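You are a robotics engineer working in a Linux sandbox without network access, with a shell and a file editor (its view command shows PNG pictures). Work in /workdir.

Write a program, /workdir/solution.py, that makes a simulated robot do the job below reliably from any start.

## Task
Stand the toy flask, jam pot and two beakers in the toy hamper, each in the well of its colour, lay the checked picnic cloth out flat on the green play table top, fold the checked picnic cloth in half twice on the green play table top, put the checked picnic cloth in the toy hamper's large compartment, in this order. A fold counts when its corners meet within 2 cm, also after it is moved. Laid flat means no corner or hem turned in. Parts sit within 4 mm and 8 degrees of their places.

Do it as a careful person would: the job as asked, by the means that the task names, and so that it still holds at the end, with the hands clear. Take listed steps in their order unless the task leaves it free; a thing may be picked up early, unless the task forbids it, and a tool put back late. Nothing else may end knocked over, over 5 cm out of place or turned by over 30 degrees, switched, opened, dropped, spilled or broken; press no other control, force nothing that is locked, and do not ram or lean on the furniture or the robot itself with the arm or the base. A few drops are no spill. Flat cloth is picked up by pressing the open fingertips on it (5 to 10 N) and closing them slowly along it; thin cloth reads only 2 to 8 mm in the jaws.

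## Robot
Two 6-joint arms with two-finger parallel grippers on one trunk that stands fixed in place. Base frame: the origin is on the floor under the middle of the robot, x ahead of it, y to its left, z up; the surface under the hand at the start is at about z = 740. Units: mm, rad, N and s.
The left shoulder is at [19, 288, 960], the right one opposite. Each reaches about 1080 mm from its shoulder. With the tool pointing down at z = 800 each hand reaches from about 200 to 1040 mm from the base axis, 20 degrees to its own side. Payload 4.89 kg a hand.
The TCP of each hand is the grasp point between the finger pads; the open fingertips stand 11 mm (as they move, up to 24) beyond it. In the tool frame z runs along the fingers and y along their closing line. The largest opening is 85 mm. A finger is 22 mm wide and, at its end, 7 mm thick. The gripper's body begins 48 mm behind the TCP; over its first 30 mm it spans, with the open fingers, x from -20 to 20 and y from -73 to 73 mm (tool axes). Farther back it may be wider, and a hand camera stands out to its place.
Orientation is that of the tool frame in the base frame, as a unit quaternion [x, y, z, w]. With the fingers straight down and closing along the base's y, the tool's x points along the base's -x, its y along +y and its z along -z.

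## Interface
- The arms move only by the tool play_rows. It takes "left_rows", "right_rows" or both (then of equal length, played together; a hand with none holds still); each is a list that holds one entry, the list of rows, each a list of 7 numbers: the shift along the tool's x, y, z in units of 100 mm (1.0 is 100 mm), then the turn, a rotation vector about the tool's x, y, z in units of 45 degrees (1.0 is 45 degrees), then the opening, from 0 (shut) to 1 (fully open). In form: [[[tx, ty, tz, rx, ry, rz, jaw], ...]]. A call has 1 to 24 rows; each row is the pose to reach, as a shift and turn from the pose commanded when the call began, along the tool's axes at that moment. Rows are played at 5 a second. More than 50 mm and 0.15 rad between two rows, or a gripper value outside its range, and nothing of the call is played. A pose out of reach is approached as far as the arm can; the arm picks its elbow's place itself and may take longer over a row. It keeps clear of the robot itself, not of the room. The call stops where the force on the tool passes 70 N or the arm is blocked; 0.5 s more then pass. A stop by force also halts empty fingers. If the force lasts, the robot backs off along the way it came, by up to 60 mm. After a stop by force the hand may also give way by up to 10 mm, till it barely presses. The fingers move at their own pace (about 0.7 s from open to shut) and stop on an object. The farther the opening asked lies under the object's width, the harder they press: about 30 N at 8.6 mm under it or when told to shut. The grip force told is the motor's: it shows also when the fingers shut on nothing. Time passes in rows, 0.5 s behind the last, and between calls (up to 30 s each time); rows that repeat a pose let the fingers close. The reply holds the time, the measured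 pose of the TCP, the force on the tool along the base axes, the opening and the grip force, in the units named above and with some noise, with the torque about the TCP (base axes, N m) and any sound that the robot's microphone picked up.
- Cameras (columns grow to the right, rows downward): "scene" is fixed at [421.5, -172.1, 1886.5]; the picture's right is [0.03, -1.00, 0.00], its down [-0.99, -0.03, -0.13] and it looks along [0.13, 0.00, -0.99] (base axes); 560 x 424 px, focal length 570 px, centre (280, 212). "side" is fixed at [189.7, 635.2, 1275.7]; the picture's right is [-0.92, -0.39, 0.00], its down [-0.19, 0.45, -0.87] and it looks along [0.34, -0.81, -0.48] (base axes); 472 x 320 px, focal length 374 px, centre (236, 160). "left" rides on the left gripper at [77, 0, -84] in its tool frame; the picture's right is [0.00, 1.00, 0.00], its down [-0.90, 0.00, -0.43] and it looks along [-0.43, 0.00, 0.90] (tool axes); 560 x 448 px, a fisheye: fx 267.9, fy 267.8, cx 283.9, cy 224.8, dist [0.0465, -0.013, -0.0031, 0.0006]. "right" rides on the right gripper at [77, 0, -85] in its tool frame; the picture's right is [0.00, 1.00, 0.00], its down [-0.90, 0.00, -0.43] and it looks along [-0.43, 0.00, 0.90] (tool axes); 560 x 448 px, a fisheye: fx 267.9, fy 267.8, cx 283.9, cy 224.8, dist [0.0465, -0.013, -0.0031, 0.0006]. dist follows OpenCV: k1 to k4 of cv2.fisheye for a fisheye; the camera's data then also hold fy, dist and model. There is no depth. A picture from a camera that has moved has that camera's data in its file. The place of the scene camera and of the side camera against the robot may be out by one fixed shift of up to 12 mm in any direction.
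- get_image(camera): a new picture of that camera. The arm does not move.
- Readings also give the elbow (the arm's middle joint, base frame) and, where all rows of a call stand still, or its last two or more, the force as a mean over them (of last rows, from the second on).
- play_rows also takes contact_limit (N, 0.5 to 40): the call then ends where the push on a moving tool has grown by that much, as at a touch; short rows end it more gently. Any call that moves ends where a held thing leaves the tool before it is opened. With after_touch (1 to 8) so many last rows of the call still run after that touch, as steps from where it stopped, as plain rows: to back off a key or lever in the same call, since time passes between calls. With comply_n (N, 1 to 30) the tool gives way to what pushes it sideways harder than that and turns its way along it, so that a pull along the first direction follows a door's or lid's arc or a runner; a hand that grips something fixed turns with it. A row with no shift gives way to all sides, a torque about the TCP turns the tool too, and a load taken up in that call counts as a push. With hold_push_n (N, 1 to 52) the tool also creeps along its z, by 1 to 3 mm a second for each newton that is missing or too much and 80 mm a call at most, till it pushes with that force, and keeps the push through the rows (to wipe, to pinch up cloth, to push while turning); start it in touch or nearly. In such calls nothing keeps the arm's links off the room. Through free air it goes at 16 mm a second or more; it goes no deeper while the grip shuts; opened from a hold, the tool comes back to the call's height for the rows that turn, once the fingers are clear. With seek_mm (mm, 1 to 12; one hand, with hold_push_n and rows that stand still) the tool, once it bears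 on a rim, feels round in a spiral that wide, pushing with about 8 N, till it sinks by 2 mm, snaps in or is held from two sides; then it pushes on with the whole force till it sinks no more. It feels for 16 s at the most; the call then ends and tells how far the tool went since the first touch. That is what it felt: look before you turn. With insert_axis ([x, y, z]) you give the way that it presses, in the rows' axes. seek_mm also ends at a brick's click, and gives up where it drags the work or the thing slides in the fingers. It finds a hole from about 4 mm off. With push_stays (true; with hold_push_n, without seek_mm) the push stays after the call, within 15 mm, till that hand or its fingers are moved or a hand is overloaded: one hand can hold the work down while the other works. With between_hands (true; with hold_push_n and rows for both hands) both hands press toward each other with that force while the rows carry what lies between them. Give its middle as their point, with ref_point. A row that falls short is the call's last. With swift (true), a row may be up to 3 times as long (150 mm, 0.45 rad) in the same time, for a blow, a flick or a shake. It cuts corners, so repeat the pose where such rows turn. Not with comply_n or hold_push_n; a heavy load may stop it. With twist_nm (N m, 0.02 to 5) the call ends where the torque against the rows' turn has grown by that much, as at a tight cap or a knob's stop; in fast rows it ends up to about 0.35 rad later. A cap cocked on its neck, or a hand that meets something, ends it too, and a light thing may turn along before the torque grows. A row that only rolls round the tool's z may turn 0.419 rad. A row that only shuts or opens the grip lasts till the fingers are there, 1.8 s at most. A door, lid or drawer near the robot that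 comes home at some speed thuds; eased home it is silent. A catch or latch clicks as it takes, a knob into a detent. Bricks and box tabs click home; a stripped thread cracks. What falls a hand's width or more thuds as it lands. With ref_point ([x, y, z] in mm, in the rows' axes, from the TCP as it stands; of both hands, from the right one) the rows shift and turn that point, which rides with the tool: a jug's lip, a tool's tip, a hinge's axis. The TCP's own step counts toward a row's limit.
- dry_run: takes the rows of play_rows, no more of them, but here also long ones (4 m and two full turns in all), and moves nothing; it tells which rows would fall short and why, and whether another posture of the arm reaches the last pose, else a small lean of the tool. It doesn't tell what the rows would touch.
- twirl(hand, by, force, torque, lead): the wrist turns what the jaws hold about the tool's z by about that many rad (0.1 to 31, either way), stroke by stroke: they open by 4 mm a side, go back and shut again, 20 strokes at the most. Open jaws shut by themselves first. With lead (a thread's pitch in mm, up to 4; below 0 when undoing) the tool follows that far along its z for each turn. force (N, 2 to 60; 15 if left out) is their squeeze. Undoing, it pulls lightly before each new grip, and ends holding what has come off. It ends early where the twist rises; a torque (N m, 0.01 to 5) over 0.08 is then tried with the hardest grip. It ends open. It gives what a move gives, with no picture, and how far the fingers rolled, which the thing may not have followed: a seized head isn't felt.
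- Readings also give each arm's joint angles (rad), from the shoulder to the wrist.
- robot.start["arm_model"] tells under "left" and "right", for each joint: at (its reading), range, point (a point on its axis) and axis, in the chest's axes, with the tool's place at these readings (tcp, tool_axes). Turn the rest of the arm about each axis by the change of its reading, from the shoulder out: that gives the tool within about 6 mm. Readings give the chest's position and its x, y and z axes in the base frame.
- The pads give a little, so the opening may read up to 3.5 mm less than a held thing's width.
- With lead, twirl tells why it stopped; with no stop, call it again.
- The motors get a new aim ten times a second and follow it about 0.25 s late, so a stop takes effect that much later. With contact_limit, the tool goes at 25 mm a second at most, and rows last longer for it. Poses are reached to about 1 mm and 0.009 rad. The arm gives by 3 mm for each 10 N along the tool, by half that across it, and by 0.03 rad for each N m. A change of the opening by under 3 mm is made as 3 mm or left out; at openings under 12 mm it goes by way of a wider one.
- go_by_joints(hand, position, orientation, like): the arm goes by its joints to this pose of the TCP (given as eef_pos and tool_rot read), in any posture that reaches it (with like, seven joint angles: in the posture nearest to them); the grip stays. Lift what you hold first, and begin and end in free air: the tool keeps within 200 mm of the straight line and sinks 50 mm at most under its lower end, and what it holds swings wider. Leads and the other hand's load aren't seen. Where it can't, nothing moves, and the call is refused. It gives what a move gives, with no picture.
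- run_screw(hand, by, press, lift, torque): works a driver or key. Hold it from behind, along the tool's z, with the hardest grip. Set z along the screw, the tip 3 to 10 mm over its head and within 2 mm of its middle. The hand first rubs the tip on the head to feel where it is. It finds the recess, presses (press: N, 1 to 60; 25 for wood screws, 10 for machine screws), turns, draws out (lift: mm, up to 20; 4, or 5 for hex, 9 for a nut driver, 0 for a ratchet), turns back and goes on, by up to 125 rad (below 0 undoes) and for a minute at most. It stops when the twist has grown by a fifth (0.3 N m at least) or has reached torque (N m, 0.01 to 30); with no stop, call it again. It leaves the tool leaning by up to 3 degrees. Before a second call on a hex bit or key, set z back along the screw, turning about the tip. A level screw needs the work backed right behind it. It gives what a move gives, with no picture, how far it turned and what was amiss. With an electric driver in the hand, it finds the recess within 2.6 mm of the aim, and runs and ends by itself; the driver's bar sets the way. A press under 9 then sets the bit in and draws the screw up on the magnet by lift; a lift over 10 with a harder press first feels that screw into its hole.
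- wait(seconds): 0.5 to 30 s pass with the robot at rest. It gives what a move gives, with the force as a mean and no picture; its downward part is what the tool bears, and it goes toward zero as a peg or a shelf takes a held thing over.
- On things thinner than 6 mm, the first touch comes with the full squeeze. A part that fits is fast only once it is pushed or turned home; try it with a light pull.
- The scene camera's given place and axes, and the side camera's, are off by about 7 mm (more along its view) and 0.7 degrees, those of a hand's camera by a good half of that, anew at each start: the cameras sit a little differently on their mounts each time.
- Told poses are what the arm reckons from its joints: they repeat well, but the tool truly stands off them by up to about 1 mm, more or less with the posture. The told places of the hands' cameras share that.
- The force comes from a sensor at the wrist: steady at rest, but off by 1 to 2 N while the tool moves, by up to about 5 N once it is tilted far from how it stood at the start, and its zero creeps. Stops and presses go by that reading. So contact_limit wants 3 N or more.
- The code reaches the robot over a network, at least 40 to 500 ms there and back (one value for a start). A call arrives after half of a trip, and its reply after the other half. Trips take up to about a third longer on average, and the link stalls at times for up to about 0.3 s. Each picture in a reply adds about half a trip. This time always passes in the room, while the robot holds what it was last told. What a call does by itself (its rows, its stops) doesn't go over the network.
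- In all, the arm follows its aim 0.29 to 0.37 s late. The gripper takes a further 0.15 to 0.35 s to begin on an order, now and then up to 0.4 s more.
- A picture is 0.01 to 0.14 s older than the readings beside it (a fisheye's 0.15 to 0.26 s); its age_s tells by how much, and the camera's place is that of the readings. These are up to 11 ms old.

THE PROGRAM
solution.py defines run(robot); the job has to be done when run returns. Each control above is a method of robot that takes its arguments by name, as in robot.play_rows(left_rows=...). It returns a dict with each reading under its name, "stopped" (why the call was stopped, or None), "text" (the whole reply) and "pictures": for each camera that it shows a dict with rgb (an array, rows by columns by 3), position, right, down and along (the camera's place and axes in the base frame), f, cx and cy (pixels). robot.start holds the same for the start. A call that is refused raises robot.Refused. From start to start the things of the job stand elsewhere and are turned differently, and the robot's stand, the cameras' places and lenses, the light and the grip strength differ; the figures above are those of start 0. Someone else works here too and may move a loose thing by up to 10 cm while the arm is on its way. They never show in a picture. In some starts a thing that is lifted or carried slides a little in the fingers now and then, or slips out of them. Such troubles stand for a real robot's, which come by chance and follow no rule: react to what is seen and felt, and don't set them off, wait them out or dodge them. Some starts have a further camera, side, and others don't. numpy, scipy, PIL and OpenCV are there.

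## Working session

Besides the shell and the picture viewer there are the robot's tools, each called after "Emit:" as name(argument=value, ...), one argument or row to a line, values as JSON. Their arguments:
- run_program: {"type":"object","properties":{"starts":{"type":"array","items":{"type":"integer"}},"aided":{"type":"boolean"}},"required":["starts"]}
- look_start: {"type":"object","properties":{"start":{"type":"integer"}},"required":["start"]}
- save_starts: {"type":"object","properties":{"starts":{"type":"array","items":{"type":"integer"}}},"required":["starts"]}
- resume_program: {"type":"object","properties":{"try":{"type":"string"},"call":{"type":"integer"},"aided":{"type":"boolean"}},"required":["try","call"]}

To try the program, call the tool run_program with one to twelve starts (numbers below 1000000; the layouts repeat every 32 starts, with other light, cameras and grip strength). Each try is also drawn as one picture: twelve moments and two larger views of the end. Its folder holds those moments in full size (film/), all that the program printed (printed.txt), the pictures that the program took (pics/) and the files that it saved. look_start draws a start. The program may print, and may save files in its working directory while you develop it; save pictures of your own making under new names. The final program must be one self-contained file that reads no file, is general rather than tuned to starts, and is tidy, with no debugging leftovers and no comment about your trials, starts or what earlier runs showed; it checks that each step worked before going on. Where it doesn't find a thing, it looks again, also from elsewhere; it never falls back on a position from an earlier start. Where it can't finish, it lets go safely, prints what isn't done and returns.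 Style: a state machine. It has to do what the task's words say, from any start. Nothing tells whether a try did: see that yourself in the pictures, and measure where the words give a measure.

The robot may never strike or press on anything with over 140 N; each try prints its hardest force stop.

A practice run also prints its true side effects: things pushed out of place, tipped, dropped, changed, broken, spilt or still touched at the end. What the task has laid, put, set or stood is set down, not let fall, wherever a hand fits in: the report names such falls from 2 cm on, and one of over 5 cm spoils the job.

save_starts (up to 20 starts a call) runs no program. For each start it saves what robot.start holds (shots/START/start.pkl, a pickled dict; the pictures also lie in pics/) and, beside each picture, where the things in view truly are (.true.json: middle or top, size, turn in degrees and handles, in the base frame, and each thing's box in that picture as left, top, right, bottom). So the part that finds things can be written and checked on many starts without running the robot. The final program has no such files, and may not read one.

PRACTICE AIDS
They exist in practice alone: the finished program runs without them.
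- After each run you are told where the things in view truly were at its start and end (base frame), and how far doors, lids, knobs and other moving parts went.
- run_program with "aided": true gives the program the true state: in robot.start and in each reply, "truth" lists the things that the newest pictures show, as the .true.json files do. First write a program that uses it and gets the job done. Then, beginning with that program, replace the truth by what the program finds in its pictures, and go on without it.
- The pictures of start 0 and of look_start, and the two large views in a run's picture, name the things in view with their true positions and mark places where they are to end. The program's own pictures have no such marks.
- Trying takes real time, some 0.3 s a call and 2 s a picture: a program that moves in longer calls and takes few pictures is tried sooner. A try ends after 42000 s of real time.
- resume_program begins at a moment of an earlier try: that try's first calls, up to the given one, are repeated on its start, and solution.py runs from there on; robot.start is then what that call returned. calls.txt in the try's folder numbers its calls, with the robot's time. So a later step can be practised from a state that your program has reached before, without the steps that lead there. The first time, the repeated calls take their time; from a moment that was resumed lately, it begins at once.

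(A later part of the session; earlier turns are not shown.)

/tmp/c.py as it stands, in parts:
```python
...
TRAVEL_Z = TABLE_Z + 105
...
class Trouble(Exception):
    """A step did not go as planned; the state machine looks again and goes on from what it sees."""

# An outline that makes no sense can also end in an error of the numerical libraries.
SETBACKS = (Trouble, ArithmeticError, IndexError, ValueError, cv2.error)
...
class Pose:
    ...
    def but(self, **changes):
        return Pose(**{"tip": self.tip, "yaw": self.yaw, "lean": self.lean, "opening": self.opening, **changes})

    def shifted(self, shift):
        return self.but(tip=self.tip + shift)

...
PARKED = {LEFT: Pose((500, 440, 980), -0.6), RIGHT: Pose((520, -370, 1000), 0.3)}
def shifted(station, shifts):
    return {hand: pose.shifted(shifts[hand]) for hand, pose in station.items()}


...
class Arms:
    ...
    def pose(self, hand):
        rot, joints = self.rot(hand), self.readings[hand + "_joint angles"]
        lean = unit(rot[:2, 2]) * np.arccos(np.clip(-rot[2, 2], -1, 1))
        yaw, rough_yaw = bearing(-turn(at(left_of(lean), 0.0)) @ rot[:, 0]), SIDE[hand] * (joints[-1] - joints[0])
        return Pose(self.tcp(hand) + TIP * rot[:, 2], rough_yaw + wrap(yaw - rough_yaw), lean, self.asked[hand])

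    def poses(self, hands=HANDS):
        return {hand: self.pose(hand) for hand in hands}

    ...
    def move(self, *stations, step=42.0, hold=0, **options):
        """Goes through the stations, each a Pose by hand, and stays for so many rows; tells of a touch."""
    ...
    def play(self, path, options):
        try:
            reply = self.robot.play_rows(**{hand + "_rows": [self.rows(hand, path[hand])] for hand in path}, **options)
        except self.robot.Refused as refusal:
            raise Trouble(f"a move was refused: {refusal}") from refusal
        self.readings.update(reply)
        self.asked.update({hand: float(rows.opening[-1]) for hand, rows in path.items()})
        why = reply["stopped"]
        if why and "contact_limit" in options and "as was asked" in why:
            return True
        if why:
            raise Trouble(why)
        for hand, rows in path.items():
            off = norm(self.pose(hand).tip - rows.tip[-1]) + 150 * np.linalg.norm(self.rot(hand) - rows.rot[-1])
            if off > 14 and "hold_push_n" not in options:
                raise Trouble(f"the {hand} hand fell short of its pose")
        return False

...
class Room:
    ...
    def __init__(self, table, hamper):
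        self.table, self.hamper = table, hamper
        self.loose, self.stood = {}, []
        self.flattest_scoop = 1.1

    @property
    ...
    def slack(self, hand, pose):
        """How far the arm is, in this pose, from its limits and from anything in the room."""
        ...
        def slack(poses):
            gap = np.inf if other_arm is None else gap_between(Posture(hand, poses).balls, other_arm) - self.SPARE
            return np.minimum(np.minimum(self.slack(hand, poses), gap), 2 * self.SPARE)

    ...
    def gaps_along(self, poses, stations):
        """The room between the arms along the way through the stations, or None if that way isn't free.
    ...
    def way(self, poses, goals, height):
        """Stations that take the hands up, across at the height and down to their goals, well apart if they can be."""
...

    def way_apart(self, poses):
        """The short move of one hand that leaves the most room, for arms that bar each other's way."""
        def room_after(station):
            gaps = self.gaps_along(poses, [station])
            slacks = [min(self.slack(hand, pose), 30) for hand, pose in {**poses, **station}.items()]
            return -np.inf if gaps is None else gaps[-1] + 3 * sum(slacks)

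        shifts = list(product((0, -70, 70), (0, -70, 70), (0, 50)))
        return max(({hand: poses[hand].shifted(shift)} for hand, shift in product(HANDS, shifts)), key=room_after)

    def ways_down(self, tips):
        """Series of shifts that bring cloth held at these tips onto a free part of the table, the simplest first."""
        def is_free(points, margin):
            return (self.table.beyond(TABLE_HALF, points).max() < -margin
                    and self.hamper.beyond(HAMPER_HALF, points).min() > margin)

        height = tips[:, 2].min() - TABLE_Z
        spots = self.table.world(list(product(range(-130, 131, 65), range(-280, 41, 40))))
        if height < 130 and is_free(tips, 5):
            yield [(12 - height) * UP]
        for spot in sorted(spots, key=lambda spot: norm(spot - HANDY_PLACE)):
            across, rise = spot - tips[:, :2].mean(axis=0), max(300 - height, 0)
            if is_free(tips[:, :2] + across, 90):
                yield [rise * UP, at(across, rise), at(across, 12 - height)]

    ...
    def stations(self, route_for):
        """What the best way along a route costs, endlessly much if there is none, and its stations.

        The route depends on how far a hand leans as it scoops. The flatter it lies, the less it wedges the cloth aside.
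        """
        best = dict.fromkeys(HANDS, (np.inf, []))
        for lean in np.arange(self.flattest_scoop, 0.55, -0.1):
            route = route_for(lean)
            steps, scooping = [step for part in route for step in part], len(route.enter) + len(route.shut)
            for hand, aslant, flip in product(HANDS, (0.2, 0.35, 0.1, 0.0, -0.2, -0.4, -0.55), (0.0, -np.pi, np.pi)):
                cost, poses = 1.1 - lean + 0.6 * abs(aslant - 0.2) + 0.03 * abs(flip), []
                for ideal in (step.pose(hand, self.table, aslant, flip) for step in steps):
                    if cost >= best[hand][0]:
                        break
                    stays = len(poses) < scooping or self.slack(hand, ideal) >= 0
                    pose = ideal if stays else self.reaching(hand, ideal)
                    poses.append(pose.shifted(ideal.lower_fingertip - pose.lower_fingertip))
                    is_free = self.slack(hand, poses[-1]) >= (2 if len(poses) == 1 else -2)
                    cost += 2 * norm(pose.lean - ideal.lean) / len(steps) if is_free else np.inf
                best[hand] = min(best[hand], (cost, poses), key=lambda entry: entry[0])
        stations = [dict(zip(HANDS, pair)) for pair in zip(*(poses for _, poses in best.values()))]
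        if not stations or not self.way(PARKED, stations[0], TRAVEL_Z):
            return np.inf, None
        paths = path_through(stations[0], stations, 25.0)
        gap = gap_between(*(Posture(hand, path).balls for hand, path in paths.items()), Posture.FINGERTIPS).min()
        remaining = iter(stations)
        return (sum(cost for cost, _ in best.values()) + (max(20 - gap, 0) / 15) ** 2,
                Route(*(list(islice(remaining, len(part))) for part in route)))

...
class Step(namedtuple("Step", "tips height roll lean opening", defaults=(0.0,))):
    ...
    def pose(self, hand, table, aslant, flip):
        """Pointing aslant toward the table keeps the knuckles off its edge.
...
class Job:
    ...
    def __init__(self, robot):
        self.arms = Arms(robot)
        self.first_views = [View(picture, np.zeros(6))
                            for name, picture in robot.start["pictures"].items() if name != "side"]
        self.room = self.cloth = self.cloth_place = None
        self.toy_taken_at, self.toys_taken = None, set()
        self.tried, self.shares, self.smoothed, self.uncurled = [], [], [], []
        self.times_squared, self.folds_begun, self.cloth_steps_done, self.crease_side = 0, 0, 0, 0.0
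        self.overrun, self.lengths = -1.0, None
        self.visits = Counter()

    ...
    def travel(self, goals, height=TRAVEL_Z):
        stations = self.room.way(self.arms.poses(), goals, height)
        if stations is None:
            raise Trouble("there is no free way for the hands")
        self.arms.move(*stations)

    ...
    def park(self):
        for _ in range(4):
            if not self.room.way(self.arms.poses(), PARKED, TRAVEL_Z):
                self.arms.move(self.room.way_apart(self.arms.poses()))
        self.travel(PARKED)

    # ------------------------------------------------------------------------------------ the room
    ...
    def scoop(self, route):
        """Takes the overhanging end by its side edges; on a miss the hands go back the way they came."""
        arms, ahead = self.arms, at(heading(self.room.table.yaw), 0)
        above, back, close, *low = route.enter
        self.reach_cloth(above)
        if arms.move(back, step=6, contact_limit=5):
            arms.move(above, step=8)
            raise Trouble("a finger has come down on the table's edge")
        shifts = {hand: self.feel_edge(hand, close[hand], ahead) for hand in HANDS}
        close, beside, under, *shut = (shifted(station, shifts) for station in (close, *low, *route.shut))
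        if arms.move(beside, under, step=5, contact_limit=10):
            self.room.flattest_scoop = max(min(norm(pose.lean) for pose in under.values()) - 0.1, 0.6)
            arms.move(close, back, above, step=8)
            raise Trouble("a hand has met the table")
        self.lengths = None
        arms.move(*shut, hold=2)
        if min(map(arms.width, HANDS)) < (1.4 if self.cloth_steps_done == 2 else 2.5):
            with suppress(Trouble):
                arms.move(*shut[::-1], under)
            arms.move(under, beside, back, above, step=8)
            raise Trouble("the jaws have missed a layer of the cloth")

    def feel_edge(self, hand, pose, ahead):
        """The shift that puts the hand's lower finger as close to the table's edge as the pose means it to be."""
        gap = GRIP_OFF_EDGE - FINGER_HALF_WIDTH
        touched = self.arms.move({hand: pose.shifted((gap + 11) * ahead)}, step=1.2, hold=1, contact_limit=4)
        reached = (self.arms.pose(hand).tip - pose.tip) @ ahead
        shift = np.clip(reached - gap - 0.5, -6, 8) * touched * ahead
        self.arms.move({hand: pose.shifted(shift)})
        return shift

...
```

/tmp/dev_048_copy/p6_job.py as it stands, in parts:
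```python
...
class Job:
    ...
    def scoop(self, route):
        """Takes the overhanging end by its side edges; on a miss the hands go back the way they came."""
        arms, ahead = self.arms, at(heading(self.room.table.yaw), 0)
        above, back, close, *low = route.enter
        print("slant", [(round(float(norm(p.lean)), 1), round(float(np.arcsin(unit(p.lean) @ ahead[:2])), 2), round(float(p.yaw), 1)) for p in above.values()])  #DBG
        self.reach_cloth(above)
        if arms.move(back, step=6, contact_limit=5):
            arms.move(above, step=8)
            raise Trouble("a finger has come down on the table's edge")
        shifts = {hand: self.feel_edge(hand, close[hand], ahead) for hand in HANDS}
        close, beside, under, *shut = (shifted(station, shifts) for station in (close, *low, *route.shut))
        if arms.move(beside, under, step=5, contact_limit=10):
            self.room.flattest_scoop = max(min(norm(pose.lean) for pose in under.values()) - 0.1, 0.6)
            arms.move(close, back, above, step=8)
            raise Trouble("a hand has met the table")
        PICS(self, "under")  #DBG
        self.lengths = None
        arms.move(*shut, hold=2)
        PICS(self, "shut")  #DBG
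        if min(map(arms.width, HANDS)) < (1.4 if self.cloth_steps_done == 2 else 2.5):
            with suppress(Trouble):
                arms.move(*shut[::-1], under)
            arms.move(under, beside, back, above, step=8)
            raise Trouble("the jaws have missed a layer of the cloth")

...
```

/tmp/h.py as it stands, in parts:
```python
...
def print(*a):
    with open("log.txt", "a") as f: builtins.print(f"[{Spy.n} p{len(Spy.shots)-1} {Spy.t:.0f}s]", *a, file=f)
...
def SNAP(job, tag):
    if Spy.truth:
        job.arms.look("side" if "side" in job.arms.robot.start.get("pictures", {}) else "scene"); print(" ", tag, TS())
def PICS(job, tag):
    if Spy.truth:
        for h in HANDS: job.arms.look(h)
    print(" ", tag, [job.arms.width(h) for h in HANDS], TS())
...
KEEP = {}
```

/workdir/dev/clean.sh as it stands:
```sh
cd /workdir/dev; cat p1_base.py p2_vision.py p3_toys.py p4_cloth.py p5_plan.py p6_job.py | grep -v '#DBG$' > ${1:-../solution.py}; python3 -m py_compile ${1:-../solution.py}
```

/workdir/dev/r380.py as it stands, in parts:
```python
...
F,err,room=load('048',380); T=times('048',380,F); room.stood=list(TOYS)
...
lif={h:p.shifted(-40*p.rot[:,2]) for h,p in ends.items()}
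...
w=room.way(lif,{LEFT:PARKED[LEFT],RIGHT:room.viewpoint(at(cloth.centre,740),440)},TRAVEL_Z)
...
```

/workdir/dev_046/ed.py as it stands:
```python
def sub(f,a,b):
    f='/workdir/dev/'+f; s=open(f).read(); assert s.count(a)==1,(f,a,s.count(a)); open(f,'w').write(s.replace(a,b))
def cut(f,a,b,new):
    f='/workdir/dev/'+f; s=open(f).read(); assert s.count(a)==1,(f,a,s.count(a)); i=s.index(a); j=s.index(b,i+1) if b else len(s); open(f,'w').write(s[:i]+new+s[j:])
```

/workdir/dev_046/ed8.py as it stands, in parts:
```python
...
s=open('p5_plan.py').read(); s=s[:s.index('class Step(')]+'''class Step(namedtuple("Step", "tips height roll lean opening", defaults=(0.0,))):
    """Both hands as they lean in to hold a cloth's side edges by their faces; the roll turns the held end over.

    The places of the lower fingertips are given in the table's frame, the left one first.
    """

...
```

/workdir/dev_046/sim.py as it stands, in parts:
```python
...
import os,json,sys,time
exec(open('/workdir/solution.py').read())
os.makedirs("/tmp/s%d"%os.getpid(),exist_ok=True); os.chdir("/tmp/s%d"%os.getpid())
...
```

```bash
cd /workdir/dev; python3 - <<'E'
from ed import *
sub('p1_base.py','''# An outline that makes no sense''','''class Barred(Trouble):
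    """A hand can't get where it is sent, though it has touched nothing."""


# An outline that makes no sense''')
sub('p1_base.py','raise Trouble(f"the {hand} hand fell short','raise Barred(f"the {hand} hand fell short')
sub('p6_job.py','raise Trouble("there is no free way for the hands")','raise Barred("there is no free way for the hands")')
sub('p6_job.py','''        for _ in range(4):
            if not self.room.way(self.arms.poses(), PARKED, TRAVEL_Z):
                self.arms.move(self.room.way_apart(self.arms.poses()))
        self.travel(PARKED)
''','''        """Arms that bar each other's way first move apart, one at a time."""
        for _ in range(4):
            with suppress(Barred):
                self.travel(PARKED)
                return
            for station in self.room.ways_apart(self.arms.poses())[:8]:
                with suppress(Barred):
                    self.arms.move(station)
                    break
        self.travel(PARKED)
''')
cut('p5_plan.py','    def way_apart(self','    def ways_down','''    def ways_apart(self, poses):
        """The short moves of one hand that are free, those first that leave the most room."""
        ways = []
        for hand, shift in product(HANDS, filter(any, product((0, -70, 70), (0, -70, 70), (0, 50)))):
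            station = {hand: poses[hand].shifted(shift)}
            gaps = self.gaps_along(poses, [station])
            if gaps is not None:
                slacks = [min(self.slack(hand, pose), 30) for hand, pose in {**poses, **station}.items()]
                ways.append((gaps[-1] + 3 * (gaps.min() + sum(slacks)), station))
        return [station for _, station in sorted(ways, key=lambda way: -way[0])]

''')
sub('p5_plan.py','''        self.flattest_scoop = 1.1
''','')
sub('p5_plan.py','np.arange(self.flattest_scoop, 0.55, -0.1)','np.arange(1.1, 0.55, -0.1)')
sub('p6_job.py','self.overrun, self.lengths = -1.0, None','self.overrun, self.lengths, self.edge_margin = -1.0, None, 0.5')
cut('p6_job.py','''        if arms.move(back, step=6, contact_limit=5):''','''        PICS(self, "under")''','''        back = shifted(back, dict.fromkeys(HANDS, -self.edge_margin * ahead))
        if arms.move(back, step=4, contact_limit=5):
            self.edge_margin = min(self.edge_margin + 2, 4.5)
            arms.move(above, step=8)
            raise Trouble("a finger has come down on the table's edge")
        felt = {hand: self.feel_edge(hand, close[hand], ahead) for hand in HANDS}
        # A hand that leans back over the table may feel past its edge with a knuckle, so it keeps behind the other.
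        shifts = {hand: ahead * (min(felt[hand], felt[other] - 2) if close[hand].lean @ ahead[:2] < -0.1
                                 else felt[hand]) for hand, other in permutations(HANDS)}
        close, beside, under, *shut = (shifted(station, shifts) for station in (close, *low, *route.shut))
        if arms.move(close, beside, under, step=2.5, contact_limit=10):
            self.edge_margin = min(self.edge_margin + 2, 4.5)
            arms.move(close, back, above, step=8)
            raise Trouble("a hand has met the table")
''')
sub('p6_job.py','''"""The shift that puts the hand's lower finger as close to the table's edge as the pose means it to be."""''','''"""How far ahead of the pose the hand's lower finger is as close to the table's edge as it is meant to be."""''')
sub('p6_job.py','''        shift = np.clip(reached - gap - 0.5, -6, 8) * touched * ahead
        self.arms.move({hand: pose.shifted(shift)})
''','''        shift = np.clip(reached - gap, -8, 8) * touched - self.edge_margin
        self.arms.move({hand: pose.shifted(shift * ahead)})
''')
E
cat ed.py; grep -n "flattest\|way_apart" p?_*.py; sh clean.sh /tmp/c.py; sed -n '/def scoop(self, route)/,/def release(self/p' /tmp/c.py
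cat >> r380.py <<'E'
print('---'); st={h:p.but(opening=44.) for h,p in lif.items()}
if w:
    st={h:w[0][h].but(opening=44.) for h in HANDS}; print(room.gaps_along(st,w[1:]).round())
for _ in range(2):
    W=room.ways_apart(st); print([(h[0],(p.tip-st[h].tip).round().tolist(),int(room.gaps_along(st,[s])[-1])) for s in W[:8] for h,p in s.items()])
    st.update(W[0]); print('park',room.gaps_along(st,room.way(st,PARKED,TRAVEL_Z)).round())
E
SOL=/tmp/c.py python3 r380.py | sed -n '/^---/,$p'
```

```text
def sub(f,a,b):
    f='/workdir/dev/'+f; s=open(f).read(); assert s.count(a)==1,(f,a,s.count(a)); open(f,'w').write(s.replace(a,b))
def cut(f,a,b,new):
    f='/workdir/dev/'+f; s=open(f).read(); assert s.count(a)==1,(f,a,s.count(a)); i=s.index(a); j=s.index(b,i+1) if b else len(s); open(f,'w').write(s[:i]+new+s[j:])
    def scoop(self, route):
        """Takes the overhanging end by its side edges; on a miss the hands go back the way they came."""
        arms, ahead = self.arms, at(heading(self.room.table.yaw), 0)
        above, back, close, *low = route.enter
        self.reach_cloth(above)
        back = shifted(back, dict.fromkeys(HANDS, -self.edge_margin * ahead))
        if arms.move(back, step=4, contact_limit=5):
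            self.edge_margin = min(self.edge_margin + 2, 4.5)
            arms.move(above, step=8)
            raise Trouble("a finger has come down on the table's edge")
        felt = {hand: self.feel_edge(hand, close[hand], ahead) for hand in HANDS}
        # A hand that leans back over the table may feel past its edge with a knuckle, so it keeps behind the other.
        shifts = {hand: ahead * (min(felt[hand], felt[other] - 2) if close[hand].lean @ ahead[:2] < -0.1
                                 else felt[hand]) for hand, other in permutations(HANDS)}
        close, beside, under, *shut = (shifted(station, shifts) for station in (close, *low, *route.shut))
        if arms.move(close, beside, under, step=2.5, contact_limit=10):
            self.edge_margin = min(self.edge_margin + 2, 4.5)
            arms.move(close, back, above, step=8)
            raise Trouble("a hand has met the table")
        self.lengths = None
        arms.move(*shut, hold=2)
        if min(map(arms.width, HANDS)) < (1.4 if self.cloth_steps_done == 2 else 2.5):
            with suppress(Trouble):
                arms.move(*shut[::-1], under)
            arms.move(under, beside, back, above, step=8)
            raise Trouble("the jaws have missed a layer of the cloth")

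    def feel_edge(self, hand, pose, ahead):
        """How far ahead of the pose the hand's lower finger is as close to the table's edge as it is meant to be."""
        gap = GRIP_OFF_EDGE - FINGER_HALF_WIDTH
        touched = self.arms.move({hand: pose.shifted((gap + 11) * ahead)}, step=1.2, hold=1, contact_limit=4)
        reached = (self.arms.pose(hand).tip - pose.tip) @ ahead
        shift = np.clip(reached - gap, -8, 8) * touched - self.edge_margin
        self.arms.move({hand: pose.shifted(shift * ahead)})
        return shift

    def release(self, leave, hands):
---
[ 27.  25.  29.  39.  52.  69.  85. 103. 119. 137. 157. 178. 196. 216. 231. 253. 276. 300. 324. 350. 356. 358. 359. 360. 360. 360. 359. 359.]
[('r', [-70.0, -70.0, 50.0], 124), ('r', [-70.0, -70.0, 0.0], 119), ('r', [-70.0, 0.0, 50.0], 96), ('r', [-70.0, 0.0, 0.0], 91), ('r', [-70.0, 70.0, 0.0], 72), ('r', [0.0, -70.0, 50.0], 70), ('r', [0.0, -70.0, 0.0], 65), ('l', [0.0, 70.0, 0.0], 58)]
park [124. 124. 130. 139. 151. 166. 183. 202. 222. 243. 265. 288. 310. 333. 356. 364. 363. 362. 362. 362. 362. 363. 364. 365. 366. 367. 364. 360. 360.]
[('r', [-70.0, -70.0, 0.0], 205), ('r', [-70.0, -70.0, 50.0], 200), ('r', [0.0, -70.0, 0.0], 167), ('r', [0.0, -70.0, 50.0], 167), ('l', [0.0, 70.0, 0.0], 160), ('l', [0.0, 70.0, 50.0], 155), ('l', [-70.0, 70.0, 0.0], 120), ('r', [-70.0, 0.0, 0.0], 138)]
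park [206. 206. 224. 229. 237. 247. 259. 273. 288. 303. 320. 338. 357. 365. 364. 363. 363. 363. 362. 362. 363. 363. 364. 365. 367. 366. 363. 360. 360.]
```

```bash
cd /workdir/dev; cat p?_*.py hook.py > /tmp/h.py; ls /tmp/simh.py || sed 's#/workdir/solution.py#/tmp/h.py#' sim.py > /tmp/simh.py; (timeout 500 python3 /tmp/simh.py 2 2>&1 | tail -4 | cut -c1-200) & (timeout 500 python3 /tmp/simh.py 4 24 2>&1 | tail -6 | cut -c1-200); wait; awk 'length>120' /tmp/c.py; python3 unused.py /tmp/c.py
```

```text
/tmp/simh.py
2 [500  83] kite as flat half quarter packed 503s cpu54 [1. 1.] costs 0.5@135 1.6@0 3.8@-90 0.3@0 []
4 [800  83] kite as flat half quarter packed 506s cpu53 [-1.  8.] costs 0.7@105 2.8@0 4.5@-90 0.4@0 []
24 [ 500 -117] kite as flat half quarter packed 552s cpu45 [-5.  9.] costs 0.9@150 2.2@0 4.8@-90 0.7@0 ['-5. 39.] [ 317.4 -348.4  740.8   -2.9    0.1   -0.6   62. ] [ 327.4 -475.5  748.4   -0.2    0.2
once: ['check', 'fold_once', 'fold_twice', 'lay_flat', 'pack', 'see_cloth', 'square_up', 'stand_toys', 'survey', 'uncurl']
attrs set()
defs never loaded ['__init__', '__init__', '__init__', '__init__', '__init__', '__init__', '__init__', '__init__', 'survey', 'stand_toys', 'see_cloth', 'lay_flat', 'smooth', 'square_up', 'uncurl', 'fold_once', 'slide', 'fold_twice', 'pack', 'check']
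```

```bash
cd /workdir; sh dev/clean.sh; mkdir -p dev_049; cp dev/p?_*.py dev_049/; cp solution.py dev_049/; grep -c "DBG\|KEEP\|SNAP\|PICS" solution.py; python3 -c "import solution; print('ok')"; cmp solution.py /tmp/c.py && echo same
```

```text
0
ok
same
```

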